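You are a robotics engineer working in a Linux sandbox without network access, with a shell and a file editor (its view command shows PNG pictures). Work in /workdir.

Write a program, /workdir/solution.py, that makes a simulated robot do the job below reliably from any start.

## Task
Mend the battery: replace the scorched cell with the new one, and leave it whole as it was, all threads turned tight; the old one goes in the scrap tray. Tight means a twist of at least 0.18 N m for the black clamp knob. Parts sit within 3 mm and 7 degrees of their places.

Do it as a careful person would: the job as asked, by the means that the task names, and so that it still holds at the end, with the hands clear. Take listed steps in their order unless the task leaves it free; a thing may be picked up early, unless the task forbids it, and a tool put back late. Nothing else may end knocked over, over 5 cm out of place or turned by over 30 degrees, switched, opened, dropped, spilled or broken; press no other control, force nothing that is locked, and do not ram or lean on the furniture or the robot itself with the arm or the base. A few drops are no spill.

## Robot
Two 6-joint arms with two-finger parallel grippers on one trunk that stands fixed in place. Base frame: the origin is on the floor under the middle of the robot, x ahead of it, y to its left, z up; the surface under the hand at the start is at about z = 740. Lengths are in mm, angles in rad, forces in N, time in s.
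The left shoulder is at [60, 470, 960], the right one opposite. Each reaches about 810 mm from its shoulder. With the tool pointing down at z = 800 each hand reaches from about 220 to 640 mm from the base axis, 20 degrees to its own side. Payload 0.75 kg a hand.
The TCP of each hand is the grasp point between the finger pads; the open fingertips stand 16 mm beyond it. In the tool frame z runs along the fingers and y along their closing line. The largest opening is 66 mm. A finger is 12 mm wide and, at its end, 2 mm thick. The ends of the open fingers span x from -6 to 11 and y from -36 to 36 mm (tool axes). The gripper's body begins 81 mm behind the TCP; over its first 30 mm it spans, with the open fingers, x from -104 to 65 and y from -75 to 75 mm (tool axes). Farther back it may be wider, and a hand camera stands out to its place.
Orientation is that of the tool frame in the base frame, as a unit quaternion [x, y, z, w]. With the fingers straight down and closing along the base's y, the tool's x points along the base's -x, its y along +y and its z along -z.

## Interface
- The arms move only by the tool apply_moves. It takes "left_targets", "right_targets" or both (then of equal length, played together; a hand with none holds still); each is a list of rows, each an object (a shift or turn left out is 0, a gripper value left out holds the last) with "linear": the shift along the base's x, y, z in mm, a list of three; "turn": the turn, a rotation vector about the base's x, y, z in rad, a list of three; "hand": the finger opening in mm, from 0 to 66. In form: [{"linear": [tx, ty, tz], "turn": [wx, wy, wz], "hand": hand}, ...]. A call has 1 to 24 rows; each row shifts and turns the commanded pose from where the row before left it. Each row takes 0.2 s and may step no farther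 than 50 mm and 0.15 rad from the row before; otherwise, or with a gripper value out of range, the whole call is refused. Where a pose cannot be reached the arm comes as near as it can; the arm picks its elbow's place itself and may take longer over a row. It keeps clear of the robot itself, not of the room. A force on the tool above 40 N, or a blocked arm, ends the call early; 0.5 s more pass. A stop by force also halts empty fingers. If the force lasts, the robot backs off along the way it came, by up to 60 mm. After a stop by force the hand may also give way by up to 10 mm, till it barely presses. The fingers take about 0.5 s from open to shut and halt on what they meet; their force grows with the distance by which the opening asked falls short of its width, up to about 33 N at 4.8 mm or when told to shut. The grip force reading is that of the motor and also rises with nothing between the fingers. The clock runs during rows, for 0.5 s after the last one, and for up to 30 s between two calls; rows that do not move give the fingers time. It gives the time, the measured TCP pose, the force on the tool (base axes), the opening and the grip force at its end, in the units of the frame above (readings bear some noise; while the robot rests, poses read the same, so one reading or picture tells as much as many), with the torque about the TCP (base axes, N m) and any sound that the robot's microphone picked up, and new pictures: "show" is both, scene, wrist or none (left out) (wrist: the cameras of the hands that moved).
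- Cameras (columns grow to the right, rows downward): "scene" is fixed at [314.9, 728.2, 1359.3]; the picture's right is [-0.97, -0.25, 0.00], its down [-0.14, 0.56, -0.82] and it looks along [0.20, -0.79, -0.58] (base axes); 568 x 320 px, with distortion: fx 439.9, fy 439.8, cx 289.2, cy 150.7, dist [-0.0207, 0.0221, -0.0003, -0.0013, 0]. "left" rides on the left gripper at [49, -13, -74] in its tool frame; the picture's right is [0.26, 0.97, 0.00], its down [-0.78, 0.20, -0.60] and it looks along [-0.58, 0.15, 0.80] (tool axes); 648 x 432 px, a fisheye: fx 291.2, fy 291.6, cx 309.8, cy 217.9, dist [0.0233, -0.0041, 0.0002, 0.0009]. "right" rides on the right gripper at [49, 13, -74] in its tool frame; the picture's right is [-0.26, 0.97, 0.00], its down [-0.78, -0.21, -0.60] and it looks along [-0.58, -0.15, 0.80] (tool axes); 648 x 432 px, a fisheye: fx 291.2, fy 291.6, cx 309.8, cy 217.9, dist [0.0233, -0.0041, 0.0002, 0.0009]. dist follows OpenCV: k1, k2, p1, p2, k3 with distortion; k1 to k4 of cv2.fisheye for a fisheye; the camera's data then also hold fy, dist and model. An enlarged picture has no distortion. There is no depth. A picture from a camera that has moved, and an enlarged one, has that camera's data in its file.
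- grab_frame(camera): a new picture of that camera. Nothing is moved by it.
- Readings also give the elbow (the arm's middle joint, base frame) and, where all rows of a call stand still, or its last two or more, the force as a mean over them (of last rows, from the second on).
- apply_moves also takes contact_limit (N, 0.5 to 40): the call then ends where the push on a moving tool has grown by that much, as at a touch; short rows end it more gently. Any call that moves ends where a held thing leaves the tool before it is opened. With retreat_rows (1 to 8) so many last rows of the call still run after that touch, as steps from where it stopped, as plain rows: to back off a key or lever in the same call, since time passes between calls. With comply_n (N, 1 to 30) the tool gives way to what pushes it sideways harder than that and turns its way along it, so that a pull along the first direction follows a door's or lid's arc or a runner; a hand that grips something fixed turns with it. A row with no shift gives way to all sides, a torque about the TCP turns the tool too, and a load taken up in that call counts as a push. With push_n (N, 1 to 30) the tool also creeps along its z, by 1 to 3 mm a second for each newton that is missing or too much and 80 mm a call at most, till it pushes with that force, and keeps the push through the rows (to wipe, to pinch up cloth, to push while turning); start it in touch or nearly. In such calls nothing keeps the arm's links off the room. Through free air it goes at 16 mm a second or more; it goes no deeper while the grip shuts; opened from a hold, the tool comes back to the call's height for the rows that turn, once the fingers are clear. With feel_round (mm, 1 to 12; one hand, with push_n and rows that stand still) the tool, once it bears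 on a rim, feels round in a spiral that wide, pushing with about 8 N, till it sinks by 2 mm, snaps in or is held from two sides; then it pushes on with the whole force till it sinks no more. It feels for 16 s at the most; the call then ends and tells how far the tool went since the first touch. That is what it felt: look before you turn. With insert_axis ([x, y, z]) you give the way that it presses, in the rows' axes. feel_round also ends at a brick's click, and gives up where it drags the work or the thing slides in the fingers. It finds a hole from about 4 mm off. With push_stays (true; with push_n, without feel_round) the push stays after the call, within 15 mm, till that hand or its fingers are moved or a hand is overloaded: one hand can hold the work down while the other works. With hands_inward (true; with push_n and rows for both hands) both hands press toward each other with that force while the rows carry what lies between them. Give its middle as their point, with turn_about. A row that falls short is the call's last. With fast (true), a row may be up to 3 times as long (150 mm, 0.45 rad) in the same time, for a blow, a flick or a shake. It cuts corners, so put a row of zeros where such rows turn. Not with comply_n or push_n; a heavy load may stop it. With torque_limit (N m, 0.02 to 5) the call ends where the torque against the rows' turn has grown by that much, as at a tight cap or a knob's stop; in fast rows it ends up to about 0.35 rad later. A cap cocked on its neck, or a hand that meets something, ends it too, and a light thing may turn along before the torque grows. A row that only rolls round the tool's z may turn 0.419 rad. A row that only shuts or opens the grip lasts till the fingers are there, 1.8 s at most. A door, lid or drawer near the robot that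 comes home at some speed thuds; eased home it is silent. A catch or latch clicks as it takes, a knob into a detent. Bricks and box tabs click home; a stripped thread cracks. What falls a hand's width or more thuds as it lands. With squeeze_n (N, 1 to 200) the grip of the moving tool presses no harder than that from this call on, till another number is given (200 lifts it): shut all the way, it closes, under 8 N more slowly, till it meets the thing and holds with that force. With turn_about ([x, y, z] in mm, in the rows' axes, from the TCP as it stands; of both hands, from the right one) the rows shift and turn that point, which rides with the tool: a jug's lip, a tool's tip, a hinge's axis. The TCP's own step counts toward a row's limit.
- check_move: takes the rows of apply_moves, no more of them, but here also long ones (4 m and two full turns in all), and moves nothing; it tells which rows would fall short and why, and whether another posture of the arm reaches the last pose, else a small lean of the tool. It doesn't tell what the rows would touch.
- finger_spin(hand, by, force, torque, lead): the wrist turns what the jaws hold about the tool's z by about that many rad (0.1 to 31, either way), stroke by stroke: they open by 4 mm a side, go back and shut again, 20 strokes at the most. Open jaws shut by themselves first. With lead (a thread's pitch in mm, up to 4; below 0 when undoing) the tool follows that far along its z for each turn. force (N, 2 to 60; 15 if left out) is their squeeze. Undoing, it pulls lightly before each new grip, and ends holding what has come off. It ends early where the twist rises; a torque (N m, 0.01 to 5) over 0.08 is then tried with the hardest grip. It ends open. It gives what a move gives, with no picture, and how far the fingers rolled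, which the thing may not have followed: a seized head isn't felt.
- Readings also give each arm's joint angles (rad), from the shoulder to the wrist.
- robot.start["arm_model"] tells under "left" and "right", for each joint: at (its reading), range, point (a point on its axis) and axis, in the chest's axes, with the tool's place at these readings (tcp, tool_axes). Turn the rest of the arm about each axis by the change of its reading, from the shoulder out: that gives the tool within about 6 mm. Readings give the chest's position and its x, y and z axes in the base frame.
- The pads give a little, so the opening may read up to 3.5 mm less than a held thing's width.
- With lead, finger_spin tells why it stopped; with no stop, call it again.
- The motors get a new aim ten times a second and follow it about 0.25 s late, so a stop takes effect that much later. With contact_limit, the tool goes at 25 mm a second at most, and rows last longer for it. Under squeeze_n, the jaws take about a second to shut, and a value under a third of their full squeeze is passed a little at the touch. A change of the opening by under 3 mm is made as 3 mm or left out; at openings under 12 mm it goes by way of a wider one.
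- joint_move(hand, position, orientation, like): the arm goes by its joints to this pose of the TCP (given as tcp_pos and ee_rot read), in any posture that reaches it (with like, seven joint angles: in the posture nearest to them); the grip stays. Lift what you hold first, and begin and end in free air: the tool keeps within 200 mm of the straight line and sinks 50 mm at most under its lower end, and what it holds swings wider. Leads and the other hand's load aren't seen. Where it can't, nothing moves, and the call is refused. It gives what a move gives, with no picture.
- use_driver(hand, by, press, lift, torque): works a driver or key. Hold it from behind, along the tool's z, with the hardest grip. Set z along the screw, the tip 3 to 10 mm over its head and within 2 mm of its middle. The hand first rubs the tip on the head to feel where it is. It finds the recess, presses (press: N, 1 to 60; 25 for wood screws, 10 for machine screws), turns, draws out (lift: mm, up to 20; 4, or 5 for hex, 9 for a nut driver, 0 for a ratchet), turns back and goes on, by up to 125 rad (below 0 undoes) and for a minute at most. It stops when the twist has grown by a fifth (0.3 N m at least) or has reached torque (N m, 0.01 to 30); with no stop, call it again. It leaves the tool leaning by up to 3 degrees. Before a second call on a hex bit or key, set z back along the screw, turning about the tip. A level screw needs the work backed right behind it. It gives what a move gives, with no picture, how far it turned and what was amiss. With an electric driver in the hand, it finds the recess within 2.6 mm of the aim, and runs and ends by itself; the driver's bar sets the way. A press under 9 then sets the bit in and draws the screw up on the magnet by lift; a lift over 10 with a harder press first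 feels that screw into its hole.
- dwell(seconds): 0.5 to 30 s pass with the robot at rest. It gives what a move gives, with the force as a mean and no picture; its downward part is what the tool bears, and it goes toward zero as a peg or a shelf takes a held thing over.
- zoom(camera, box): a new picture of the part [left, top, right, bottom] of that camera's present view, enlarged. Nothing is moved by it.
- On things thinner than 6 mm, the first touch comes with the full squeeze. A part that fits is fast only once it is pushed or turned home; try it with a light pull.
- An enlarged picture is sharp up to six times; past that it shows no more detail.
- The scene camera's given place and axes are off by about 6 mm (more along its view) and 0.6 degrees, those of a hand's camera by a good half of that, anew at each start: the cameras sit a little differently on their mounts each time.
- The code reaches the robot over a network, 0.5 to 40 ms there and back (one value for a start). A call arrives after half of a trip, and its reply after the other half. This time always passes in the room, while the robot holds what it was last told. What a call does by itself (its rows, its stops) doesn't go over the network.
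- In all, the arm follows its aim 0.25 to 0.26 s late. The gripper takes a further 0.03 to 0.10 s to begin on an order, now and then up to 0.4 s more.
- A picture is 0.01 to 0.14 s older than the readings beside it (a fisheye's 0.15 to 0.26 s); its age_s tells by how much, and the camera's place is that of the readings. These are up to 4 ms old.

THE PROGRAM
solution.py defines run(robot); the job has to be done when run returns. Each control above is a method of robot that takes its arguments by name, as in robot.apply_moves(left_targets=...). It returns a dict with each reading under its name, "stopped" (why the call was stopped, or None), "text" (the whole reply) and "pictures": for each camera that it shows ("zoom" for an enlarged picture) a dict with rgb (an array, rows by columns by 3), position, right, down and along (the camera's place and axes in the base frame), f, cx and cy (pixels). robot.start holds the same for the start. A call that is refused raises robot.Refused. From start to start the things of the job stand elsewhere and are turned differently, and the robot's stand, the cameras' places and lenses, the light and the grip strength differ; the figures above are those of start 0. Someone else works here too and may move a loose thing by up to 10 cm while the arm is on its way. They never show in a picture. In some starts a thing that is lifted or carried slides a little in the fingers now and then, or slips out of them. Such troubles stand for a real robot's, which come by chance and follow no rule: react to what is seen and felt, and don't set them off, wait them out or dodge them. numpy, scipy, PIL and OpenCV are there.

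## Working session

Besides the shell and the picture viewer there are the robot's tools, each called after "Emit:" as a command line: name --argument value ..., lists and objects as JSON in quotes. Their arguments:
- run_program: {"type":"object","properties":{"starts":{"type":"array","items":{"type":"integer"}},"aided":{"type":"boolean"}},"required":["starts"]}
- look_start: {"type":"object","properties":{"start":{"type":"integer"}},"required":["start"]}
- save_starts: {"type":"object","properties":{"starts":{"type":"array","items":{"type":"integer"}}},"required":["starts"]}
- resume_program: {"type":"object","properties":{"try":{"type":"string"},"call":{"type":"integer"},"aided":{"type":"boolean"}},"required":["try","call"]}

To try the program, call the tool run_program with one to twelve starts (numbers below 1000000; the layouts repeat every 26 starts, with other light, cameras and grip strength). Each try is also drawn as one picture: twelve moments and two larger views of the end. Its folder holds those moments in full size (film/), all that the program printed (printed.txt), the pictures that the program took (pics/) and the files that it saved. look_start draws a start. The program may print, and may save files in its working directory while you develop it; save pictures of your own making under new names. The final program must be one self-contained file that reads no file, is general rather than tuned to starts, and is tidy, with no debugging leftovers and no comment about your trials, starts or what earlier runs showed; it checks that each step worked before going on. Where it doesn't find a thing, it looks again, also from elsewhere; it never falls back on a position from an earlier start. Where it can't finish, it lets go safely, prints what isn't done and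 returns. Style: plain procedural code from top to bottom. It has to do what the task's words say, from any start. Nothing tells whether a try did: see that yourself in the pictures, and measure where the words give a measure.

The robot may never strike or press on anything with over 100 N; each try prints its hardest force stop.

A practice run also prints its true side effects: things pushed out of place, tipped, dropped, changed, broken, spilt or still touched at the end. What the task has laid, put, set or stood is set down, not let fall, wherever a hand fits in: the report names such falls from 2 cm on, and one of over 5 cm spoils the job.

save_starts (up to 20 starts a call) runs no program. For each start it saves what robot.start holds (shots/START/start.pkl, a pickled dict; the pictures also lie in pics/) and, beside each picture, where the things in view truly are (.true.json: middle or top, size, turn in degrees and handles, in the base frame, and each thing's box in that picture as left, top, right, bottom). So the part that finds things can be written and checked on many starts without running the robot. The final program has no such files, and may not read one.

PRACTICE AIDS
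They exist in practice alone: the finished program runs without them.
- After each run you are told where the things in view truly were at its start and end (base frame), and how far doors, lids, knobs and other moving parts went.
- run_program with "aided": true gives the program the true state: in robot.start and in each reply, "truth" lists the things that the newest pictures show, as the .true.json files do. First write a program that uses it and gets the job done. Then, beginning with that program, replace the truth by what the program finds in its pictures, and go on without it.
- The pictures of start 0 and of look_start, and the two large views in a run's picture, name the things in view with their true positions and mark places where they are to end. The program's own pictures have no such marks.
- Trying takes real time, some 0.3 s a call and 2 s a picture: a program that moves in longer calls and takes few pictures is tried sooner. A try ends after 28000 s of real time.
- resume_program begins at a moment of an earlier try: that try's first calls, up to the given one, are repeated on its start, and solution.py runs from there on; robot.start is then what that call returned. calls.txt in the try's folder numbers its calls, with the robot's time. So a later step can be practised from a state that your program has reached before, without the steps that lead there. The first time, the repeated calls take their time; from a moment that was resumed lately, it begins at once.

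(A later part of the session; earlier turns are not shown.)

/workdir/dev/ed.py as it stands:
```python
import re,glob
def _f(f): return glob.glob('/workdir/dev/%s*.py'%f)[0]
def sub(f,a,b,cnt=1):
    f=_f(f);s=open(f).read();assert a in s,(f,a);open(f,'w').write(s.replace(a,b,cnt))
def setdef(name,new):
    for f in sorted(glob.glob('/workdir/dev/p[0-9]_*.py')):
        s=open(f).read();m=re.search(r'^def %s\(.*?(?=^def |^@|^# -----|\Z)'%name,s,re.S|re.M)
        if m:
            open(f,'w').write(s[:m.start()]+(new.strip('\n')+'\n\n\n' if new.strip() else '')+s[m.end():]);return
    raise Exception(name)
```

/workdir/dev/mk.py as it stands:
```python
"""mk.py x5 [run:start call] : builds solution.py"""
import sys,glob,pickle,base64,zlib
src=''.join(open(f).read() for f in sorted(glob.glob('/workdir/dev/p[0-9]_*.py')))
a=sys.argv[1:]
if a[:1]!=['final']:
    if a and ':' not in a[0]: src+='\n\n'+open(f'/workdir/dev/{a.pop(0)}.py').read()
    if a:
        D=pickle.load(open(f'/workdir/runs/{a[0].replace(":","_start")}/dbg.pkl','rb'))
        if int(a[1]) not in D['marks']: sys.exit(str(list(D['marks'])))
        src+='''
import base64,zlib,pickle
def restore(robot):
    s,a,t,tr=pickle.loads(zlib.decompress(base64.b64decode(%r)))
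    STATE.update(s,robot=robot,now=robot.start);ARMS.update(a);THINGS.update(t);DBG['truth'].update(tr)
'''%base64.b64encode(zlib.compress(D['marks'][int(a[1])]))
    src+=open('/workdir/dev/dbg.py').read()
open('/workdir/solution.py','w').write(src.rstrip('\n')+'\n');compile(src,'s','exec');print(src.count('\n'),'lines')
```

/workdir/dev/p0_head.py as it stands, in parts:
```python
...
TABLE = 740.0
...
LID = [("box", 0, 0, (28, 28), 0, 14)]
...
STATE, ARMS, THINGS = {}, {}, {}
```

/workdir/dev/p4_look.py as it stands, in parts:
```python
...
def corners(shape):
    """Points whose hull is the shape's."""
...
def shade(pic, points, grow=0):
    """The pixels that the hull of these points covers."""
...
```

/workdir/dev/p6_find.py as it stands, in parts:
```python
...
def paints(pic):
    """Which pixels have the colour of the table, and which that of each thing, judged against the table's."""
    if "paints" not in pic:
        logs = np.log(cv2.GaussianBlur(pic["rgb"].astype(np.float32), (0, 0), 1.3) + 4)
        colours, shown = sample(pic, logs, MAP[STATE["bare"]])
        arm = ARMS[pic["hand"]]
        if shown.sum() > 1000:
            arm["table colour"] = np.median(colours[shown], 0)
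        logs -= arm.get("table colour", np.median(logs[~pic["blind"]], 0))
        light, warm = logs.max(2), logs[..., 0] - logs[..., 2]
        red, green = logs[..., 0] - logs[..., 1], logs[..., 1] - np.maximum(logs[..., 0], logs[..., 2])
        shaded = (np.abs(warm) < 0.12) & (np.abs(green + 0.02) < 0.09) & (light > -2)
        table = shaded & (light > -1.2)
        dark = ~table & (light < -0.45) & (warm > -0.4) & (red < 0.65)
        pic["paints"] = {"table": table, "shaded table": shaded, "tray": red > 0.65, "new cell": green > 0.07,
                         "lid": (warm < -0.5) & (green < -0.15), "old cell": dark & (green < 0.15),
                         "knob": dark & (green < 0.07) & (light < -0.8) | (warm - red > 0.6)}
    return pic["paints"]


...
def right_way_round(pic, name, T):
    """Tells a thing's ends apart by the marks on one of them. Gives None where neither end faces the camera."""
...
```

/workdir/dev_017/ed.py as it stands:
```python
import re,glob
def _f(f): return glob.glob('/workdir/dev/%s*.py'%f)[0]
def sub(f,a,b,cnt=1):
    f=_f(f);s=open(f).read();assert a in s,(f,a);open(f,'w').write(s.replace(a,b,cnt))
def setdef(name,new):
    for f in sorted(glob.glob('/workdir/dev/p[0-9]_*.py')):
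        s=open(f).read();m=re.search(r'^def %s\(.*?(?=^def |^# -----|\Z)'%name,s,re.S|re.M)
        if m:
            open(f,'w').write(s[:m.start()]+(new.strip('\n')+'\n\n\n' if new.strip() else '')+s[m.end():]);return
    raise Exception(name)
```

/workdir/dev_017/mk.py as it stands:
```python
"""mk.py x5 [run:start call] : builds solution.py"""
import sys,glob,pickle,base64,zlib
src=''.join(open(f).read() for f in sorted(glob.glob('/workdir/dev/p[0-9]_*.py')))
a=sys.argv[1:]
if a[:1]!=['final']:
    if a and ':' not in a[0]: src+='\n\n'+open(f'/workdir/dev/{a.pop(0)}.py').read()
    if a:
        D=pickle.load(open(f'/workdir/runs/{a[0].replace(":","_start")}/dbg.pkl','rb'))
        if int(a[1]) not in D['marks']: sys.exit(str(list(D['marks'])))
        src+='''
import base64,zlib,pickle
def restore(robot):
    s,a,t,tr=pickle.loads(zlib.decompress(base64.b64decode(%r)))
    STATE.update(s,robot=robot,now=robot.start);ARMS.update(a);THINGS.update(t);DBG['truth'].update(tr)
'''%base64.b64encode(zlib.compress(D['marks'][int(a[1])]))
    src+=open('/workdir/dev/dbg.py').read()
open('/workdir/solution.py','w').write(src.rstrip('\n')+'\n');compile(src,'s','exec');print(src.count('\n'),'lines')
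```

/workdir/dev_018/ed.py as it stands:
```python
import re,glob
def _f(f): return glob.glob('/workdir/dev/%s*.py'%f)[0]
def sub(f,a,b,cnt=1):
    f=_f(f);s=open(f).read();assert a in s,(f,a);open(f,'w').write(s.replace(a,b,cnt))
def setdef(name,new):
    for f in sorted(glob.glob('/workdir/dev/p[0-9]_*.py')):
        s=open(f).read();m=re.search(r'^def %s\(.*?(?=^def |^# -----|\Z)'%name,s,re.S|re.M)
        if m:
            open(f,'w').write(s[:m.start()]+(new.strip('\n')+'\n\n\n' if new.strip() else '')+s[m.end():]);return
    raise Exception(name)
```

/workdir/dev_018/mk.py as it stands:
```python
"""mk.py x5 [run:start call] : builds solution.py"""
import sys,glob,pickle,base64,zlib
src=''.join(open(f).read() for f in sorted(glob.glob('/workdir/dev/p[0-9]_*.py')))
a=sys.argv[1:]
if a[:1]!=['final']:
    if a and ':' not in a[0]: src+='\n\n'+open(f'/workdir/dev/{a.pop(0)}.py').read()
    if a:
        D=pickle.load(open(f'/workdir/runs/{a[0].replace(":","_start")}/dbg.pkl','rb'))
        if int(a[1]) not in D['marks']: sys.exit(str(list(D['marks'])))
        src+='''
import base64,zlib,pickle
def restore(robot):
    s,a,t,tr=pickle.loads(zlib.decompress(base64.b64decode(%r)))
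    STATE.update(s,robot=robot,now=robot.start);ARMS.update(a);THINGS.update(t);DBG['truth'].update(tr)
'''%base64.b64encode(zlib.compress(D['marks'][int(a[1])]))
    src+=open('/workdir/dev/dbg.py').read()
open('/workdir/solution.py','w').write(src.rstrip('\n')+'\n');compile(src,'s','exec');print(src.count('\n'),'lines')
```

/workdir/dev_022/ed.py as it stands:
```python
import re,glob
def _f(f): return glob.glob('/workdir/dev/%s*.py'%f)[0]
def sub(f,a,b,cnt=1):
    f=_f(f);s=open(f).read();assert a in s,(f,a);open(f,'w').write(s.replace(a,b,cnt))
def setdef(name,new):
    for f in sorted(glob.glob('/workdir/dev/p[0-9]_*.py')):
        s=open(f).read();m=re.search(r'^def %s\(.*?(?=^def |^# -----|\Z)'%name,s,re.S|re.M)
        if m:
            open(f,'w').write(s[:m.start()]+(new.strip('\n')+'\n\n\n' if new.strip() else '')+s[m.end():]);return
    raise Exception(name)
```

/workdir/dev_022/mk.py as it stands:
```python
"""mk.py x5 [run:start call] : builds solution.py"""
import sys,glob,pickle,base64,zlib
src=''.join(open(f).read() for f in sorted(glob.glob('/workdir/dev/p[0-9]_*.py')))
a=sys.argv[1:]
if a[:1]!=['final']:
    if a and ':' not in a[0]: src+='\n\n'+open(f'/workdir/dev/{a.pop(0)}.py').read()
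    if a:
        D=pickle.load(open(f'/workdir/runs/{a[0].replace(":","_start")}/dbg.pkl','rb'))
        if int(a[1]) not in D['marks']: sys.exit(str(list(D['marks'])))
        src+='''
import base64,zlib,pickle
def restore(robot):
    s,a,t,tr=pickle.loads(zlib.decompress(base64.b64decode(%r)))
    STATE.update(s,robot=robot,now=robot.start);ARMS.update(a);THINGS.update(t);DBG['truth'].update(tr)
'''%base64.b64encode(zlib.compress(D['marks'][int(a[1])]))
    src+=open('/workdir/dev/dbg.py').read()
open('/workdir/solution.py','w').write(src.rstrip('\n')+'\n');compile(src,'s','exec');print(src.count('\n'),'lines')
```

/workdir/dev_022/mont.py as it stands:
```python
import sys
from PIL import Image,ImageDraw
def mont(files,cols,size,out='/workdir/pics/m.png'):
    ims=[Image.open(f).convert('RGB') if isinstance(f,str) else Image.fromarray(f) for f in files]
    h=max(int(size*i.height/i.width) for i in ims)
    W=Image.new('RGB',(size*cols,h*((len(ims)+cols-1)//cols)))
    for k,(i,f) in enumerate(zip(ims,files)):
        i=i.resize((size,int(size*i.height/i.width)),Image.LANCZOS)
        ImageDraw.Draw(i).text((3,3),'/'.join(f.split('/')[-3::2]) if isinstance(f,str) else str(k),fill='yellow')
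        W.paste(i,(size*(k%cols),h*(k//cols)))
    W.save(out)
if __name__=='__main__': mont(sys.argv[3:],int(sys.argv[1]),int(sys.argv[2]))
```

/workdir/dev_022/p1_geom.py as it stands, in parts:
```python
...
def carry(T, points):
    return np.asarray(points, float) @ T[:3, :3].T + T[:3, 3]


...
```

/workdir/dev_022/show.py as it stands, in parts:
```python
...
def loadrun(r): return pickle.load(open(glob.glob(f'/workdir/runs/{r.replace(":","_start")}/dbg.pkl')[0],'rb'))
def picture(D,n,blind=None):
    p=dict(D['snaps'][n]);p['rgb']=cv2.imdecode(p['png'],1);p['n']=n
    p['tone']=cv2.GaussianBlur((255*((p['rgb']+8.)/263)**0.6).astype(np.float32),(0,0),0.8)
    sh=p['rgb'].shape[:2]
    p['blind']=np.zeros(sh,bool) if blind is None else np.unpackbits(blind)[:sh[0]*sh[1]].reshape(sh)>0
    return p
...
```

Emit:
resume_program --try "runs/019_start48" --call 186 --aided true

```text
start 48: the program ran to its end; ended at 475 s after 131 calls; force stops 0; side effects: none; picture: runs/028_start48/film.png
truly, at the start (base frame, mm): green cell middle [484.0, 69.0, 782.0], turned -90.0 degrees; green cell middle [484.0, 41.0, 782.0], turned -90.0 degrees; green cell middle [456.0, 69.0, 782.0], turned -90.0 degrees; new cell middle [403.0, 191.0, 772.0], turned -157.0 degrees; blue contact lid middle [470.0, 55.0, 817.0], turned -90.0 degrees; black clamp knob middle [470.0, 55.0, 832.0], turned -90.0 degrees; scorched cell middle [456.0, 41.0, 782.0], turned -90.0 degrees; scrap top [442.0, -115.0, 744.0], turned -85.0 degrees; battery case middle [470.0, 55.0, 790.0], turned -90.0 degrees; cell stand middle [490.0, 195.0, 750.0], turned -90.0 degrees; scrap tray middle [442.0, -115.0, 754.0], turned -85.0 degrees; blue blade fuse middle [468.0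, 376.0, 758.0], turned -90.0 degrees; leaflet middle [680.0, 102.0, 873.0], turned -99.0 degrees; green terminal plug middle [520.0, 376.0, 757.0], turned -90.0 degrees; orange terminal plug middle [576.0, 376.0, 757.0], turned -90.0 degrees; brass contact ring middle [520.0, -270.0, 744.0], turned -90.0 degrees
truly, at the end (base frame, mm): green cell middle [484.0, 69.0, 782.0], turned -90.0 degrees; green cell middle [484.0, 41.0, 782.0], turned -90.0 degrees; green cell middle [456.0, 69.0, 782.0], turned -90.0 degrees; new cell middle [403.0, 191.0, 772.0], turned -157.0 degrees; blue contact lid middle [310.0, -40.0, 747.0], turned -104.0 degrees; black clamp knob middle [324.0, 20.0, 748.0], turned 180.0 degrees; scorched cell middle [423.0, -88.0, 776.0], turned 169.0 degrees; scrap top [442.0, -115.0, 744.0], turned -85.0 degrees; battery case middle [470.0, 55.0, 790.0], turned -90.0 degrees; scrap tray middle [442.0, -115.0, 754.0], turned -85.0 degrees; cell stand middle [490.0, 195.0, 750.0], turned -90.0 degrees; ball bearing middle [485.0, -335.0, 745.0], turned -90.0 degrees; ball bearing middle [485.0, -405.0, 745.0], turned -90.0 degrees; brass contact ring middle [520.0, -270.0, 744.0], turned -90.0 degrees; brass contact ring middle [555.0, -335.0, 744.0], turned -90.0 degrees; brass contact ring middle [555.0, -405.0, 744.0], turned -90.0 degrees
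```

```bash
cd /workdir; dev/sm2 028
```

```text
== 028_start48/printed.txt
 lean 2 at [318. 115. 739.] tool yaw -31 tilt 2
!! the lid has slipped out of the fingers
>> recover ['left', 'lid'] call 17 t 306.8 real 34
>> find ['left', 'lid'] call 19 t 310.7 real 36
 at [315.31 120.14 754.01] -85 lean 180
 lean 180 at [315. 120. 754.] tool yaw -31 tilt 0
 lean 180 at [300. -46. 753.] tool yaw -40 tilt 50
 not sighted lid 57 0.83
>> find ['left', 'lid'] call 58 t 365.2 real 109
 at [301.18 -44.41 753.93] -105 lean 180
 lean 180 at [301. -44. 754.] tool yaw -40 tilt 50
 not sighted lid 68 0.82
>> find ['left', 'lid'] call 69 t 381.7 real 130
 at [301.31 -44.25 753.92] -105 lean 180
 lean 180 at [301. -44. 754.] tool yaw -40 tilt 50
 not sighted lid 79 0.82
>> find ['left', 'lid'] call 80 t 398.5 real 152
 at [301.47 -44.49 753.94] -105 lean 180
 lean 180 at [301. -44. 754.] tool yaw -40 tilt 50
 not sighted lid 91 0.82
>> find ['left', 'lid'] call 92 t 416.7 real 175
 at [301.3 -44.15 753.92] -105 lean 180
 lean 180 at [301. -44. 754.] tool yaw -40 tilt 50
 not sighted lid 103 0.82
>> find ['left', 'lid'] call 104 t 434.9 real 199
 at [300.96 -44.2 753.91] -105 lean 180
 lean 180 at [301. -44. 754.] tool yaw -40 tilt 50
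 not sighted lid 115 0.82
>> find ['left', 'lid'] call 116 t 452.9 real 222
 at [300.94 -44.28 753.93] -105 lean 180
 lean 180 at [301. -44. 754.] tool yaw -40 tilt 50
 not sighted lid 126 0.81
>> find ['left', 'lid'] call 127 t 469.6 real 243
 at [300.97 -44.3 753.91] -105 lean 180
!! Traceback (most recent call last):
 raise RuntimeError(f"the {name} can't be got hold of")
RuntimeError: the lid can't be got hold of
```

```bash
cd /workdir; grep -E "fit (5[0-9]) " runs/028_start48/printed.txt; k=$(grep -E "fit 57 " runs/028_start48/printed.txt | awk '{print $3}'); python3 dev/show.py 028:48 $((k-1)) $k s600
```

```text
     fit 50 12 lid 0.92 [-0.2   0.26  0.46] [0.02 0.5  0.06]
     fit 52 13 lid 0.92 [-0.48  2.9  -0.91] [-0.52  0.15 -0.22]
     fit 54 14 lid 0.89 [ 0.03 -0.54  0.17] [-0.44  0.17 -0.11]
     fit 57 15 lid 0.83 [-0.26 -0.37 -0.05] [-0.45  0.18  0.  ]
```

View /workdir/pics/m.png

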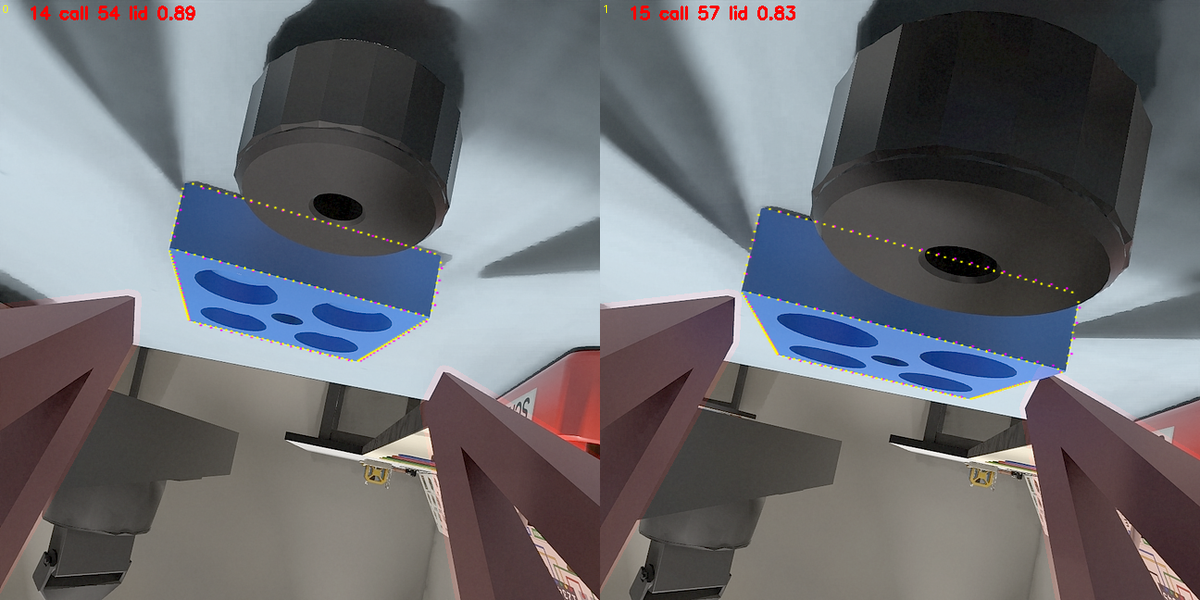

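```bash
cd /workdir/dev; cat > t14.py <<'E'
from show import *
D=loadrun('028:48');STATE.update(D['state'])
for k in (12,13,14,15):
    f=D['fits'][k];p=picture(D,f['n'],f['blind']);ARMS['left']=p['arm'];THINGS.update(p['things'])
    c=shade(p,carry(p['pose']@f['T'],corners(LID)))&~p['blind'];print(paints(p)['lid'][c].mean())
    logs=np.log(cv2.GaussianBlur(p["rgb"].astype(np.float32), (0, 0), 1.3) + 4)-p['arm']['table colour'];r=logs[c]
    print(np.percentile(r[:,0]-r[:,2],[10,30,50,70]),np.percentile(r[:,1]-np.maximum(r[:,0],r[:,2]),[10,30,50,70]),right_way_round(p,'lid',f['T']) is None)
E
python3 t14.py
```

```text
0.855196992628033
[-1.32 -0.99 -0.9  -0.81] [-0.62 -0.56 -0.53 -0.5 ] False
0.9343647742796327
[-1.83 -1.16 -1.1  -0.94] [-0.97 -0.6  -0.58 -0.55] True
0.8652390919336661
[-1.89 -1.14 -1.08 -0.89] [-1.03 -0.6  -0.57 -0.53] True
0.11951406596595975
[-0.87 -0.28 -0.19  0.06] [-0.59 -0.55 -0.19 -0.15] True
```

```bash
cd /workdir/dev; python3 - <<'E'
from ed import *
sub('p6','if shown.sum() > 1000:','if shown.sum() > 1000 and pic["pose"][2, 3] > TABLE + 150:')
E
cd ..; python3 dev/mk.py x8 019:48 186
```

```text
1885 lines
```

Emit:
resume_program --try "runs/019_start48" --call 186 --aided true

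```text
start 48: the program ran to its end; ended at 694 s after 264 calls; force stops 0; side effects: none; picture: runs/029_start48/film.png
truly, at the start (base frame, mm): green cell middle [484.0, 69.0, 782.0], turned -90.0 degrees; green cell middle [484.0, 41.0, 782.0], turned -90.0 degrees; green cell middle [456.0, 69.0, 782.0], turned -90.0 degrees; new cell middle [403.0, 191.0, 772.0], turned -157.0 degrees; blue contact lid middle [470.0, 55.0, 817.0], turned -90.0 degrees; black clamp knob middle [470.0, 55.0, 832.0], turned -90.0 degrees; scorched cell middle [456.0, 41.0, 782.0], turned -90.0 degrees; scrap top [442.0, -115.0, 744.0], turned -85.0 degrees; battery case middle [470.0, 55.0, 790.0], turned -90.0 degrees; cell stand middle [490.0, 195.0, 750.0], turned -90.0 degrees; scrap tray middle [442.0, -115.0, 754.0], turned -85.0 degrees; blue blade fuse middle [468.0, 376.0, 758.0], turned -90.0 degrees; leaflet middle [680.0, 102.0, 873.0], turned -99.0 degrees; green terminal plug middle [520.0, 376.0, 757.0], turned -90.0 degrees; orange terminal plug middle [576.0, 376.0, 757.0], turned -90.0 degrees; brass contact ring middle [520.0, -270.0, 744.0], turned -90.0 degrees
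truly, at the end (base frame, mm): green cell middle [484.0, 69.0, 782.0], turned -90.0 degrees; green cell middle [484.0, 41.0, 782.0], turned -90.0 degrees; green cell middle [456.0, 69.0, 782.0], turned -89.0 degrees; new cell middle [409.0, 283.0, 772.0], turned 62.0 degrees; blue contact lid middle [328.0, 120.0, 747.0], turned -73.0 degrees; black clamp knob middle [175.0, 81.0, 748.0], turned 122.0 degrees; scorched cell middle [423.0, -88.0, 776.0], turned 169.0 degrees; scrap top [442.0, -115.0, 744.0], turned -85.0 degrees; blue blade fuse middle [468.0, 376.0, 758.0], turned -90.0 degrees; cell stand middle [490.0, 195.0, 750.0], turned -90.0 degrees; green terminal plug middle [520.0, 376.0, 757.0], turned -90.0 degrees; green terminal plug middle [520.0, 428.0, 757.0], turned 90.0 degrees; slotted pad middle [520.0, 428.0, 747.0], turned -90.0 degrees; orange terminal plug middle [576.0, 376.0, 757.0], turned -90.0 degrees; black relay middle [576.0, 428.0, 762.0], turned 90.0 degrees; battery case middle [470.0, 55.0, 790.0], turned -90.0 degrees
```

```bash
cd /workdir; dev/sm2 029
```

```text
== 029_start48/printed.txt
 lean 2 at [318. 115. 739.] tool yaw -31 tilt 2
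!! the lid has slipped out of the fingers
>> recover ['left', 'lid'] call 17 t 306.1 real 27
>> find ['left', 'lid'] call 19 t 310.0 real 30
 at [283.48 40.95 753.92] -155 lean 180
 lean 180 at [283. 41. 754.] tool yaw -2 tilt 0
 lean 180 at [295. -50. 754.] tool yaw -40 tilt 50
 lean 90 at [314. 284. 767.] tool yaw 118 tilt 40
 lean 0 at [301. -50. 740.] tool yaw -39 tilt 0
!! done lid 134
 lean 0 at [315. 14. 739.] tool yaw -34 tilt 0
!! the knob has slipped out of the fingers
>> recover ['left', 'knob'] call 149 t 506.9 real 252
>> find ['left', 'knob'] call 151 t 510.8 real 254
 at [168.15 76.06 740. ] 1 lean 0
!! done knob 158
 lean 0 at [397. 184. 740.] tool yaw -5 tilt 0
!! the new cell has slipped out of the fingers
>> recover ['left', 'new cell'] call 173 t 547.8 real 291
>> find ['left', 'new cell'] call 174 t 548.8 real 292
 at [430.4 52.92 769.52] -174 lean 109
 lean 109 at [430. 53. 770.] tool yaw 51 tilt 9
 lean 90 at [331. 163. 747.] tool yaw 118 tilt 33
 lean 0 at [457. 251. 740.] tool yaw -3 tilt 0
!! done new cell 264
```

```bash
cd /workdir; cp -r dev dev_029; python3 dev/mk.py
```

```text
1866 lines
```

Emit:
run_program --starts '[60,61,62,63,64,65,66,67,68,69,70,71]'

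```text
start 60: the program ran to its end; ended at 667 s after 449 calls; force stops 0; side effects: none; picture: runs/030_start60/film.png
truly, at the start (base frame, mm): green cell middle [534.0, 119.0, 782.0], turned -90.0 degrees; green cell middle [506.0, 119.0, 782.0], turned -90.0 degrees; new cell middle [445.0, 203.0, 772.0], turned 36.0 degrees; blue contact lid middle [520.0, 105.0, 817.0], turned -90.0 degrees; black clamp knob middle [520.0, 105.0, 832.0], turned -90.0 degrees; scrap top [636.0, 90.0, 744.0], turned -78.0 degrees; cell stand middle [540.0, 245.0, 750.0], turned -90.0 degrees; battery case middle [520.0, 105.0, 790.0], turned -90.0 degrees; blue blade fuse middle [518.0, 426.0, 758.0], turned -90.0 degrees; brass contact ring middle [570.0, -220.0, 744.0], turned -90.0 degrees; ball bearing middle [535.0, -285.0, 745.0], turned -90.0 degrees; green terminal plug middle [570.0, 426.0, 757.0], turned -90.0 degrees; scrap tray middle [636.0, 90.0, 754.0], turned -78.0 degrees; blue spacer middle [645.0, -220.0, 744.0], turned -90.0 degrees; brass contact ring middle [605.0, -285.0, 744.0], turned -90.0 degrees; ball bearing middle [535.0, -355.0, 745.0], turned -90.0 degrees
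truly, at the end (base frame, mm): green cell middle [534.0, 119.0, 782.0], turned -93.0 degrees; green cell middle [534.0, 91.0, 782.0], turned -88.0 degrees; green cell middle [506.0, 119.0, 782.0], turned -94.0 degrees; new cell middle [506.0, 91.0, 782.0], turned 108.0 degrees; blue contact lid middle [520.0, 105.0, 817.0], turned -89.0 degrees; black clamp knob middle [520.0, 105.0, 832.0], turned 29.0 degrees; scorched cell middle [615.0, 116.0, 776.0], turned 179.0 degrees; scrap top [636.0, 90.0, 744.0], turned -78.0 degrees; blue blade fuse middle [518.0, 426.0, 758.0], turned -90.0 degrees; ball bearing middle [535.0, -355.0, 745.0], turned -90.0 degrees; ball bearing middle [535.0, -285.0, 745.0], turned -90.0 degrees; cell stand middle [540.0, 245.0, 750.0], turned -90.0 degrees; green terminal plug middle [570.0, 426.0, 757.0], turned -90.0 degrees; brass contact ring middle [570.0, -220.0, 744.0], turned -90.0 degrees; battery case middle [520.0, 105.0, 790.0], turned -91.0 degrees; slotted pad middle [570.0, 478.0, 747.0], turned -90.0 degrees

start 61: the program ran to its end; ended at 853 s after 558 calls; force stops 0; side effects: none; picture: runs/030_start61/film.png
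truly, at the start (base frame, mm): green cell middle [534.0, 119.0, 782.0], turned -90.0 degrees; green cell middle [506.0, 119.0, 782.0], turned -90.0 degrees; new cell middle [629.0, 153.0, 772.0], turned 155.0 degrees; blue contact lid middle [520.0, 105.0, 817.0], turned -90.0 degrees; black clamp knob middle [520.0, 105.0, 832.0], turned -90.0 degrees; scorched cell middle [506.0, 91.0, 782.0], turned -90.0 degrees; scrap top [590.0, -62.0, 744.0], turned -70.0 degrees; battery case middle [520.0, 105.0, 790.0], turned -90.0 degrees; cell stand middle [540.0, 245.0, 750.0], turned -90.0 degrees; scrap tray middle [590.0, -62.0, 754.0], turned -70.0 degrees; brass contact ring middle [570.0, -220.0, 744.0], turned -90.0 degrees; ball bearing middle [535.0, -285.0, 745.0], turned -90.0 degrees; ball bearing middle [535.0, -355.0, 745.0], turned -90.0 degrees; brass contact ring middle [605.0, -285.0, 744.0], turned -90.0 degrees; orange terminal plug middle [626.0, 426.0, 757.0], turned -90.0 degrees; blue spacer middle [645.0, -220.0, 744.0], turned -90.0 degrees
truly, at the end (base frame, mm): green cell middle [534.0, 119.0, 782.0], turned -90.0 degrees; green cell middle [506.0, 119.0, 782.0], turned -91.0 degrees; new cell middle [506.0, 91.0, 782.0], turned -60.0 degrees; blue contact lid middle [519.0, 105.0, 817.0], turned -89.0 degrees; black clamp knob middle [520.0, 105.0, 832.0], turned -90.0 degrees; scorched cell middle [568.0, -40.0, 776.0], turned 97.0 degrees; scrap top [590.0, -62.0, 744.0], turned -70.0 degrees; ball bearing middle [535.0, -355.0, 745.0], turned -90.0 degrees; ball bearing middle [535.0, -285.0, 745.0], turned -90.0 degrees; cell stand middle [540.0, 245.0, 750.0], turned -90.0 degrees; yellow blade fuse middle [518.0, 530.0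, 758.0], turned -90.0 degrees; brass contact ring middle [570.0, -220.0, 744.0], turned -90.0 degrees; battery case middle [520.0, 105.0, 790.0], turned -90.0 degrees; brass contact ring middle [605.0, -355.0, 744.0], turned -90.0 degrees; brass contact ring middle [605.0, -285.0, 744.0], turned -90.0 degrees; slotted pad middle [570.0, 478.0, 747.0], turned -90.0 degrees

start 62: the program ran to its end; ended at 612 s after 390 calls; force stops 0; side effects: none; picture: runs/030_start62/film.png
truly, at the start (base frame, mm): green cell middle [534.0, 169.0, 782.0], turned -90.0 degrees; green cell middle [534.0, 141.0, 782.0], turned -90.0 degrees; green cell middle [506.0, 169.0, 782.0], turned -90.0 degrees; new cell middle [476.0, 319.0, 772.0], turned -42.0 degrees; blue contact lid middle [520.0, 155.0, 817.0], turned -90.0 degrees; black clamp knob middle [520.0, 155.0, 832.0], turned -90.0 degrees; scorched cell middle [506.0, 141.0, 782.0], turned -90.0 degrees; scrap top [479.0, 17.0, 744.0], turned -116.0 degrees; cell stand middle [540.0, 295.0, 750.0], turned -90.0 degrees; scrap tray middle [479.0, 17.0, 754.0], turned -116.0 degrees; blue blade fuse middle [518.0, 476.0, 758.0], turned -90.0 degrees; battery case middle [520.0, 155.0, 790.0], turned -90.0 degrees; green terminal plug middle [570.0, 476.0, 757.0], turned -90.0 degrees; red blade fuse middle [518.0, 528.0, 758.0], turned -90.0 degrees; orange terminal plug middle [626.0, 476.0, 757.0], turned -90.0 degrees; green terminal plug middle [570.0, 528.0, 757.0], turned 90.0 degrees
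truly, at the end (base frame, mm): green cell middle [534.0, 169.0, 782.0], turned -91.0 degrees; green cell middle [533.0, 141.0, 782.0], turned -87.0 degrees; green cell middle [506.0, 169.0, 782.0], turned -93.0 degrees; new cell middle [506.0, 141.0, 782.0], turned 17.0 degrees; blue contact lid middle [519.0, 155.0, 817.0], turned -90.0 degrees; black clamp knob middle [520.0, 155.0, 832.0], turned 23.0 degrees; scorched cell middle [482.0, 54.0, 776.0], turned 180.0 degrees; scrap top [479.0, 17.0, 744.0], turned -116.0 degrees; cell stand middle [540.0, 295.0, 750.0], turned -90.0 degrees; ball bearing middle [535.0, -305.0, 745.0], turned -90.0 degrees; blue blade fuse middle [518.0, 476.0, 758.0], turned -90.0 degrees; ball bearing middle [535.0, -235.0, 745.0], turned -90.0 degrees; battery case middle [520.0, 155.0, 790.0], turned -91.0 degrees; red blade fuse middle [518.0, 528.0, 758.0], turned -90.0 degrees; green terminal plug middle [570.0, 476.0, 757.0], turned -90.0 degrees; slip ring rotor middle [615.0, -420.0, 804.0], turned -90.0 degrees

start 63: the program ran to its end; ended at 653 s after 427 calls; force stops 0; side effects: none; picture: runs/030_start63/film.png
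truly, at the start (base frame, mm): green cell middle [484.0, 119.0, 782.0], turned -90.0 degrees; green cell middle [484.0, 91.0, 782.0], turned -90.0 degrees; green cell middle [456.0, 119.0, 782.0], turned -90.0 degrees; new cell middle [409.0, 226.0, 772.0], turned -126.0 degrees; blue contact lid middle [470.0, 105.0, 817.0], turned -90.0 degrees; black clamp knob middle [470.0, 105.0, 832.0], turned -90.0 degrees; scorched cell middle [456.0, 91.0, 782.0], turned -90.0 degrees; scrap top [550.0, -40.0, 744.0], turned -81.0 degrees; blue blade fuse middle [468.0, 426.0, 758.0], turned -90.0 degrees; green terminal plug middle [520.0, 426.0, 757.0], turned -90.0 degrees; cell stand middle [490.0, 245.0, 750.0], turned -90.0 degrees; red blade fuse middle [468.0, 478.0, 758.0], turned -90.0 degrees; orange terminal plug middle [576.0, 426.0, 757.0], turned -90.0 degrees; green terminal plug middle [520.0, 478.0, 757.0], turned 90.0 degrees; black relay middle [576.0, 478.0, 762.0], turned 90.0 degrees; slotted pad middle [520.0, 478.0, 747.0], turned -90.0 degrees
truly, at the end (base frame, mm): green cell middle [484.0, 119.0, 782.0], turned -91.0 degrees; green cell middle [484.0, 91.0, 782.0], turned -88.0 degrees; green cell middle [456.0, 119.0, 782.0], turned -89.0 degrees; new cell middle [456.0, 91.0, 782.0], turned -42.0 degrees; blue contact lid middle [469.0, 105.0, 817.0], turned -90.0 degrees; black clamp knob middle [470.0, 105.0, 832.0], turned 29.0 degrees; scorched cell middle [533.0, -13.0, 776.0], turned 149.0 degrees; scrap top [551.0, -40.0, 744.0], turned -81.0 degrees; blue blade fuse middle [468.0, 426.0, 758.0], turned -90.0 degrees; ball bearing middle [485.0, -355.0, 745.0], turned -90.0 degrees; ball bearing middle [485.0, -285.0, 745.0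], turned -90.0 degrees; cell stand middle [490.0, 245.0, 750.0], turned -90.0 degrees; red blade fuse middle [468.0, 478.0, 758.0], turned -90.0 degrees; green terminal plug middle [520.0, 426.0, 757.0], turned -90.0 degrees; brass contact ring middle [520.0, -220.0, 744.0], turned -90.0 degrees; yellow blade fuse middle [468.0, 530.0, 758.0], turned -90.0 degrees

start 64: the program ran to its end; ended at 634 s after 417 calls; force stops 0; side effects: none; picture: runs/030_start64/film.png
truly, at the start (base frame, mm): green cell middle [534.0, 119.0, 782.0], turned -90.0 degrees; green cell middle [506.0, 119.0, 782.0], turned -90.0 degrees; new cell middle [373.0, 207.0, 772.0], turned 96.0 degrees; blue contact lid middle [520.0, 105.0, 817.0], turned -90.0 degrees; black clamp knob middle [520.0, 105.0, 832.0], turned -90.0 degrees; scorched cell middle [506.0, 91.0, 782.0], turned -90.0 degrees; scrap top [458.0, -40.0, 744.0], turned -94.0 degrees; scrap tray middle [458.0, -40.0, 754.0], turned -94.0 degrees; battery case middle [520.0, 105.0, 790.0], turned -90.0 degrees; cell stand middle [540.0, 245.0, 750.0], turned -90.0 degrees; brass contact ring middle [570.0, -220.0, 744.0], turned -90.0 degrees
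truly, at the end (base frame, mm): green cell middle [534.0, 119.0, 782.0], turned -90.0 degrees; green cell middle [533.0, 91.0, 782.0], turned -88.0 degrees; green cell middle [506.0, 119.0, 782.0], turned -89.0 degrees; new cell middle [506.0, 91.0, 782.0], turned -176.0 degrees; blue contact lid middle [520.0, 105.0, 817.0], turned -90.0 degrees; black clamp knob middle [520.0, 105.0, 832.0], turned 24.0 degrees; scorched cell middle [448.0, -9.0, 776.0], turned -179.0 degrees; scrap top [459.0, -41.0, 744.0], turned -94.0 degrees; ball bearing middle [535.0, -355.0, 745.0], turned -90.0 degrees; ball bearing middle [535.0, -285.0, 745.0], turned -90.0 degrees; cell stand middle [540.0, 245.0, 750.0], turned -90.0 degrees; green terminal plug middle [570.0, 426.0, 757.0], turned -90.0 degrees; brass contact ring middle [570.0, -220.0, 744.0], turned -90.0 degrees; battery case middle [520.0, 105.0, 790.0], turned -91.0 degrees; slotted pad middle [570.0, 478.0, 747.0], turned -90.0 degrees; brass contact ring middle [605.0, -355.0, 744.0], turned -90.0 degrees

start 65: the program ran to its end; ended at 639 s after 416 calls; force stops 0; side effects: none; picture: runs/030_start65/film.png
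truly, at the start (base frame, mm): green cell middle [484.0, 119.0, 782.0], turned -90.0 degrees; green cell middle [456.0, 119.0, 782.0], turned -90.0 degrees; new cell middle [543.0, 49.0, 772.0], turned -64.0 degrees; blue contact lid middle [470.0, 105.0, 817.0], turned -90.0 degrees; black clamp knob middle [470.0, 105.0, 832.0], turned -90.0 degrees; scorched cell middle [456.0, 91.0, 782.0], turned -90.0 degrees; scrap top [473.0, -54.0, 744.0], turned -70.0 degrees; scrap tray middle [473.0, -54.0, 754.0], turned -70.0 degrees; cell stand middle [490.0, 245.0, 750.0], turned -90.0 degrees; battery case middle [470.0, 105.0, 790.0], turned -90.0 degrees; blue blade fuse middle [468.0, 426.0, 758.0], turned -90.0 degrees; green terminal plug middle [520.0, 426.0, 757.0], turned -90.0 degrees; red blade fuse middle [468.0, 478.0, 758.0], turned -90.0 degrees; orange terminal plug middle [576.0, 426.0, 757.0], turned -90.0 degrees; brass contact ring middle [520.0, -220.0, 744.0], turned -90.0 degrees; slotted pad middle [520.0, 478.0, 747.0], turned -90.0 degrees
truly, at the end (base frame, mm): green cell middle [484.0, 119.0, 782.0], turned -90.0 degrees; green cell middle [484.0, 91.0, 782.0], turned -89.0 degrees; green cell middle [456.0, 119.0, 782.0], turned -92.0 degrees; new cell middle [456.0, 91.0, 782.0], turned 6.0 degrees; blue contact lid middle [470.0, 105.0, 817.0], turned -89.0 degrees; black clamp knob middle [470.0, 105.0, 832.0], turned 40.0 degrees; scorched cell middle [446.0, -33.0, 776.0], turned 166.0 degrees; scrap top [473.0, -54.0, 744.0], turned -70.0 degrees; blue blade fuse middle [468.0, 426.0, 758.0], turned -90.0 degrees; ball bearing middle [485.0, -355.0, 745.0], turned -90.0 degrees; ball bearing middle [485.0, -285.0, 745.0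], turned -90.0 degrees; red blade fuse middle [468.0, 478.0, 758.0], turned -90.0 degrees; cell stand middle [490.0, 245.0, 750.0], turned -90.0 degrees; green terminal plug middle [520.0, 426.0, 757.0], turned -90.0 degrees; yellow blade fuse middle [468.0, 530.0, 758.0], turned -90.0 degrees; brass contact ring middle [520.0, -220.0, 744.0], turned -90.0 degrees

start 66: the program ran to its end; ended at 834 s after 552 calls; force stops 0; side effects: none; picture: runs/030_start66/film.png
truly, at the start (base frame, mm): green cell middle [484.0, 41.0, 782.0], turned -90.0 degrees; new cell middle [579.0, 0.0, 772.0], turned -39.0 degrees; blue contact lid middle [470.0, 55.0, 817.0], turned -90.0 degrees; black clamp knob middle [470.0, 55.0, 832.0], turned -90.0 degrees; scorched cell middle [456.0, 41.0, 782.0], turned -90.0 degrees; scrap top [532.0, -107.0, 744.0], turned -75.0 degrees; cell stand middle [490.0, 195.0, 750.0], turned -90.0 degrees; battery case middle [470.0, 55.0, 790.0], turned -90.0 degrees; blue blade fuse middle [468.0, 376.0, 758.0], turned -90.0 degrees; scrap tray middle [532.0, -107.0, 754.0], turned -75.0 degrees; green terminal plug middle [520.0, 376.0, 757.0], turned -90.0 degrees; red blade fuse middle [468.0, 428.0, 758.0], turned -90.0 degrees; brass contact ring middle [520.0, -270.0, 744.0], turned -90.0 degrees
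truly, at the end (base frame, mm): green cell middle [484.0, 69.0, 782.0], turned -90.0 degrees; green cell middle [483.0, 41.0, 782.0], turned -91.0 degrees; green cell middle [456.0, 69.0, 782.0], turned -90.0 degrees; new cell middle [456.0, 41.0, 782.0], turned 159.0 degrees; blue contact lid middle [470.0, 55.0, 817.0], turned -89.0 degrees; black clamp knob middle [470.0, 55.0, 832.0], turned 13.0 degrees; scorched cell middle [526.0, -144.0, 776.0], turned 137.0 degrees; scrap top [531.0, -107.0, 744.0], turned -75.0 degrees; ball bearing middle [485.0, -335.0, 745.0], turned -90.0 degrees; ball bearing middle [485.0, -405.0, 745.0], turned -90.0 degrees; green terminal plug middle [520.0, 376.0, 757.0], turned -90.0 degrees; cell stand middle [490.0, 195.0, 750.0], turned -90.0 degrees; green terminal plug middle [520.0, 428.0, 757.0], turned 90.0 degrees; brass contact ring middle [520.0, -270.0, 744.0], turned -90.0 degrees; slotted pad middle [520.0, 428.0, 747.0], turned -90.0 degrees; brass contact ring middle [555.0, -335.0, 744.0], turned -90.0 degrees

start 67: the program ran to its end; ended at 656 s after 423 calls; force stops 0; side effects: none; picture: runs/030_start67/film.png
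truly, at the start (base frame, mm): green cell middle [484.0, 69.0, 782.0], turned -90.0 degrees; green cell middle [456.0, 69.0, 782.0], turned -90.0 degrees; new cell middle [361.0, 237.0, 772.0], turned 125.0 degrees; blue contact lid middle [470.0, 55.0, 817.0], turned -90.0 degrees; black clamp knob middle [470.0, 55.0, 832.0], turned -90.0 degrees; scorched cell middle [456.0, 41.0, 782.0], turned -90.0 degrees; scrap top [581.0, -30.0, 744.0], turned -86.0 degrees; battery case middle [470.0, 55.0, 790.0], turned -90.0 degrees; scrap tray middle [581.0, -30.0, 754.0], turned -86.0 degrees; cell stand middle [490.0, 195.0, 750.0], turned -90.0 degrees; brass contact ring middle [520.0, -270.0, 744.0], turned -90.0 degrees; ball bearing middle [485.0, -335.0, 745.0], turned -90.0 degrees; blue blade fuse middle [468.0, 376.0, 758.0], turned -90.0 degrees; blue spacer middle [595.0, -270.0, 744.0], turned -90.0 degrees; green terminal plug middle [520.0, 376.0, 757.0], turned -90.0 degrees; ball bearing middle [485.0, -405.0, 745.0], turned -90.0 degrees
truly, at the end (base frame, mm): green cell middle [484.0, 69.0, 782.0], turned -90.0 degrees; green cell middle [484.0, 41.0, 782.0], turned -90.0 degrees; green cell middle [456.0, 69.0, 782.0], turned -91.0 degrees; new cell middle [456.0, 41.0, 782.0], turned -149.0 degrees; blue contact lid middle [470.0, 55.0, 817.0], turned -89.0 degrees; black clamp knob middle [470.0, 55.0, 832.0], turned 21.0 degrees; scorched cell middle [569.0, -63.0, 776.0], turned 130.0 degrees; scrap top [581.0, -30.0, 744.0], turned -86.0 degrees; blue blade fuse middle [468.0, 376.0, 758.0], turned -90.0 degrees; ball bearing middle [485.0, -335.0, 745.0], turned -90.0 degrees; ball bearing middle [485.0, -405.0, 745.0], turned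 -90.0 degrees; green terminal plug middle [520.0, 376.0, 757.0], turned -90.0 degrees; cell stand middle [490.0, 195.0, 750.0], turned -90.0 degrees; brass contact ring middle [520.0, -270.0, 744.0], turned -90.0 degrees; slotted pad middle [520.0, 428.0, 747.0], turned -90.0 degrees; brass contact ring middle [555.0, -335.0, 744.0], turned -90.0 degrees

start 68: the program ran to its end; ended at 581 s after 381 calls; force stops 0; side effects: none; picture: runs/030_start68/film.png
truly, at the start (base frame, mm): green cell middle [484.0, 119.0, 782.0], turned -90.0 degrees; green cell middle [456.0, 119.0, 782.0], turned -90.0 degrees; new cell middle [360.0, 19.0, 772.0], turned -148.0 degrees; blue contact lid middle [470.0, 105.0, 817.0], turned -90.0 degrees; black clamp knob middle [470.0, 105.0, 832.0], turned -90.0 degrees; scorched cell middle [456.0, 91.0, 782.0], turned -90.0 degrees; scrap top [467.0, -46.0, 744.0], turned -94.0 degrees; cell stand middle [490.0, 245.0, 750.0], turned -90.0 degrees; battery case middle [470.0, 105.0, 790.0], turned -90.0 degrees; scrap tray middle [467.0, -46.0, 754.0], turned -94.0 degrees; blue blade fuse middle [468.0, 426.0, 758.0], turned -90.0 degrees; green terminal plug middle [520.0, 426.0, 757.0], turned -90.0 degrees; red blade fuse middle [468.0, 478.0, 758.0], turned -90.0 degrees; brass contact ring middle [520.0, -220.0, 744.0], turned -90.0 degrees; orange terminal plug middle [576.0, 426.0, 757.0], turned -90.0 degrees; green terminal plug middle [520.0, 478.0, 757.0], turned 90.0 degrees
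truly, at the end (base frame, mm): green cell middle [484.0, 119.0, 782.0], turned -91.0 degrees; green cell middle [483.0, 91.0, 782.0], turned -90.0 degrees; green cell middle [456.0, 119.0, 782.0], turned -91.0 degrees; new cell middle [456.0, 91.0, 782.0], turned -46.0 degrees; blue contact lid middle [469.0, 105.0, 817.0], turned -90.0 degrees; black clamp knob middle [470.0, 105.0, 832.0], turned 19.0 degrees; scorched cell middle [455.0, -12.0, 776.0], turned -179.0 degrees; scrap top [467.0, -46.0, 744.0], turned -94.0 degrees; blue blade fuse middle [468.0, 426.0, 758.0], turned -90.0 degrees; ball bearing middle [485.0, -355.0, 745.0], turned -90.0 degrees; ball bearing middle [485.0, -285.0, 745.0], turned -90.0 degrees; cell stand middle [490.0, 245.0, 750.0], turned -90.0 degrees; red blade fuse middle [468.0, 478.0, 758.0], turned -90.0 degrees; green terminal plug middle [520.0, 426.0, 757.0], turned -90.0 degrees; yellow blade fuse middle [468.0, 530.0, 758.0], turned -90.0 degrees; brass contact ring middle [520.0, -220.0, 744.0], turned -90.0 degrees

start 69: the program ran to its end; ended at 675 s after 445 calls; force stops 0; side effects: none; picture: runs/030_start69/film.png
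truly, at the start (base frame, mm): green cell middle [484.0, 119.0, 782.0], turned -90.0 degrees; green cell middle [484.0, 91.0, 782.0], turned -90.0 degrees; green cell middle [456.0, 119.0, 782.0], turned -90.0 degrees; new cell middle [408.0, 189.0, 772.0], turned -63.0 degrees; blue contact lid middle [470.0, 105.0, 817.0], turned -90.0 degrees; black clamp knob middle [470.0, 105.0, 832.0], turned -90.0 degrees; scorched cell middle [456.0, 91.0, 782.0], turned -90.0 degrees; scrap top [455.0, -49.0, 744.0], turned -112.0 degrees; scrap tray middle [455.0, -49.0, 754.0], turned -112.0 degrees; cell stand middle [490.0, 245.0, 750.0], turned -90.0 degrees; blue blade fuse middle [468.0, 426.0, 758.0], turned -90.0 degrees; battery case middle [470.0, 105.0, 790.0], turned -90.0 degrees; brass contact ring middle [520.0, -220.0, 744.0], turned -90.0 degrees; green terminal plug middle [520.0, 426.0, 757.0], turned -90.0 degrees; red blade fuse middle [468.0, 478.0, 758.0], turned -90.0 degrees; ball bearing middle [485.0, -285.0, 745.0], turned -90.0 degrees
truly, at the end (base frame, mm): green cell middle [484.0, 119.0, 782.0], turned -90.0 degrees; green cell middle [483.0, 91.0, 782.0], turned -90.0 degrees; green cell middle [456.0, 119.0, 782.0], turned -90.0 degrees; new cell middle [456.0, 91.0, 782.0], turned 22.0 degrees; blue contact lid middle [469.0, 105.0, 817.0], turned -90.0 degrees; black clamp knob middle [470.0, 105.0, 832.0], turned 31.0 degrees; scorched cell middle [456.0, -16.0, 776.0], turned 169.0 degrees; scrap top [455.0, -49.0, 744.0], turned -112.0 degrees; blue blade fuse middle [468.0, 426.0, 758.0], turned -90.0 degrees; ball bearing middle [485.0, -355.0, 745.0], turned -90.0 degrees; ball bearing middle [485.0, -285.0, 745.0],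 turned -90.0 degrees; cell stand middle [490.0, 245.0, 750.0], turned -90.0 degrees; red blade fuse middle [468.0, 478.0, 758.0], turned -90.0 degrees; green terminal plug middle [520.0, 426.0, 757.0], turned -90.0 degrees; yellow blade fuse middle [468.0, 530.0, 758.0], turned -90.0 degrees; brass contact ring middle [520.0, -220.0, 744.0], turned -90.0 degrees

start 70: the program ran to its end; ended at 659 s after 446 calls; force stops 0; side effects: none; picture: runs/030_start70/film.png
truly, at the start (base frame, mm): green cell middle [484.0, 119.0, 782.0], turned -90.0 degrees; green cell middle [456.0, 119.0, 782.0], turned -90.0 degrees; new cell middle [366.0, 118.0, 772.0], turned -159.0 degrees; blue contact lid middle [470.0, 105.0, 817.0], turned -90.0 degrees; black clamp knob middle [470.0, 105.0, 832.0], turned -90.0 degrees; scorched cell middle [456.0, 91.0, 782.0], turned -90.0 degrees; scrap top [446.0, -55.0, 744.0], turned -151.0 degrees; battery case middle [470.0, 105.0, 790.0], turned -90.0 degrees; cell stand middle [490.0, 245.0, 750.0], turned -90.0 degrees; scrap tray middle [446.0, -55.0, 754.0], turned -151.0 degrees; blue blade fuse middle [468.0, 426.0, 758.0], turned -90.0 degrees; brass contact ring middle [520.0, -220.0, 744.0], turned -90.0 degrees; ball bearing middle [485.0, -285.0, 745.0], turned -90.0 degrees; green terminal plug middle [520.0, 426.0, 757.0], turned -90.0 degrees; red blade fuse middle [468.0, 478.0, 758.0], turned -90.0 degrees; brass contact ring middle [555.0, -285.0, 744.0], turned -90.0 degrees
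truly, at the end (base frame, mm): green cell middle [484.0, 119.0, 782.0], turned -89.0 degrees; green cell middle [484.0, 91.0, 782.0], turned -86.0 degrees; green cell middle [456.0, 119.0, 782.0], turned -89.0 degrees; new cell middle [456.0, 91.0, 782.0], turned -71.0 degrees; blue contact lid middle [469.0, 105.0, 817.0], turned -90.0 degrees; black clamp knob middle [470.0, 105.0, 832.0], turned 23.0 degrees; scorched cell middle [412.0, -59.0, 776.0], turned 166.0 degrees; scrap top [447.0, -55.0, 744.0], turned -151.0 degrees; blue blade fuse middle [468.0, 426.0, 758.0], turned -90.0 degrees; ball bearing middle [485.0, -355.0, 745.0], turned -90.0 degrees; ball bearing middle [485.0, -285.0, 745.0], turned -90.0 degrees; cell stand middle [490.0, 245.0, 750.0], turned -90.0 degrees; red blade fuse middle [468.0, 478.0, 758.0], turned -90.0 degrees; green terminal plug middle [520.0, 426.0, 757.0], turned -90.0 degrees; yellow blade fuse middle [468.0, 530.0, 758.0], turned -90.0 degrees; brass contact ring middle [520.0, -220.0, 744.0], turned -90.0 degrees

start 71: the program ran to its end; ended at 747 s after 480 calls; force stops 0; side effects: none; picture: runs/030_start71/film.png
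truly, at the start (base frame, mm): green cell middle [484.0, 119.0, 782.0], turned -90.0 degrees; green cell middle [456.0, 119.0, 782.0], turned -90.0 degrees; new cell middle [556.0, 172.0, 772.0], turned 143.0 degrees; blue contact lid middle [470.0, 105.0, 817.0], turned -90.0 degrees; black clamp knob middle [470.0, 105.0, 832.0], turned -90.0 degrees; scorched cell middle [456.0, 91.0, 782.0], turned -90.0 degrees; scrap top [407.0, -62.0, 744.0], turned -84.0 degrees; scrap tray middle [407.0, -62.0, 754.0], turned -84.0 degrees; battery case middle [470.0, 105.0, 790.0], turned -90.0 degrees; cell stand middle [490.0, 245.0, 750.0], turned -90.0 degrees; brass contact ring middle [520.0, -220.0, 744.0], turned -90.0 degrees; ball bearing middle [485.0, -285.0, 745.0], turned -90.0 degrees; blue blade fuse middle [468.0, 426.0, 758.0], turned -90.0 degrees; green terminal plug middle [520.0, 426.0, 757.0], turned -90.0 degrees; blue spacer middle [595.0, -220.0, 744.0], turned -90.0 degrees; brass contact ring middle [555.0, -285.0, 744.0], turned -90.0 degrees
truly, at the end (base frame, mm): green cell middle [484.0, 119.0, 782.0], turned -89.0 degrees; green cell middle [484.0, 91.0, 782.0], turned -86.0 degrees; green cell middle [456.0, 119.0, 782.0], turned -97.0 degrees; new cell middle [456.0, 91.0, 782.0], turned -83.0 degrees; blue contact lid middle [470.0, 105.0, 817.0], turned -90.0 degrees; black clamp knob middle [470.0, 105.0, 832.0], turned 25.0 degrees; scorched cell middle [388.0, -35.0, 776.0], turned 164.0 degrees; scrap top [407.0, -62.0, 744.0], turned -84.0 degrees; blue blade fuse middle [468.0, 426.0, 758.0], turned -90.0 degrees; ball bearing middle [485.0, -355.0, 745.0], turned -90.0 degrees; cell stand middle [490.0, 245.0, 750.0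], turned -90.0 degrees; ball bearing middle [485.0, -285.0, 745.0], turned -90.0 degrees; red blade fuse middle [468.0, 478.0, 758.0], turned -90.0 degrees; green terminal plug middle [520.0, 426.0, 757.0], turned -90.0 degrees; brass contact ring middle [520.0, -220.0, 744.0], turned -90.0 degrees; yellow blade fuse middle [468.0, 530.0, 758.0], turned -90.0 degrees
```

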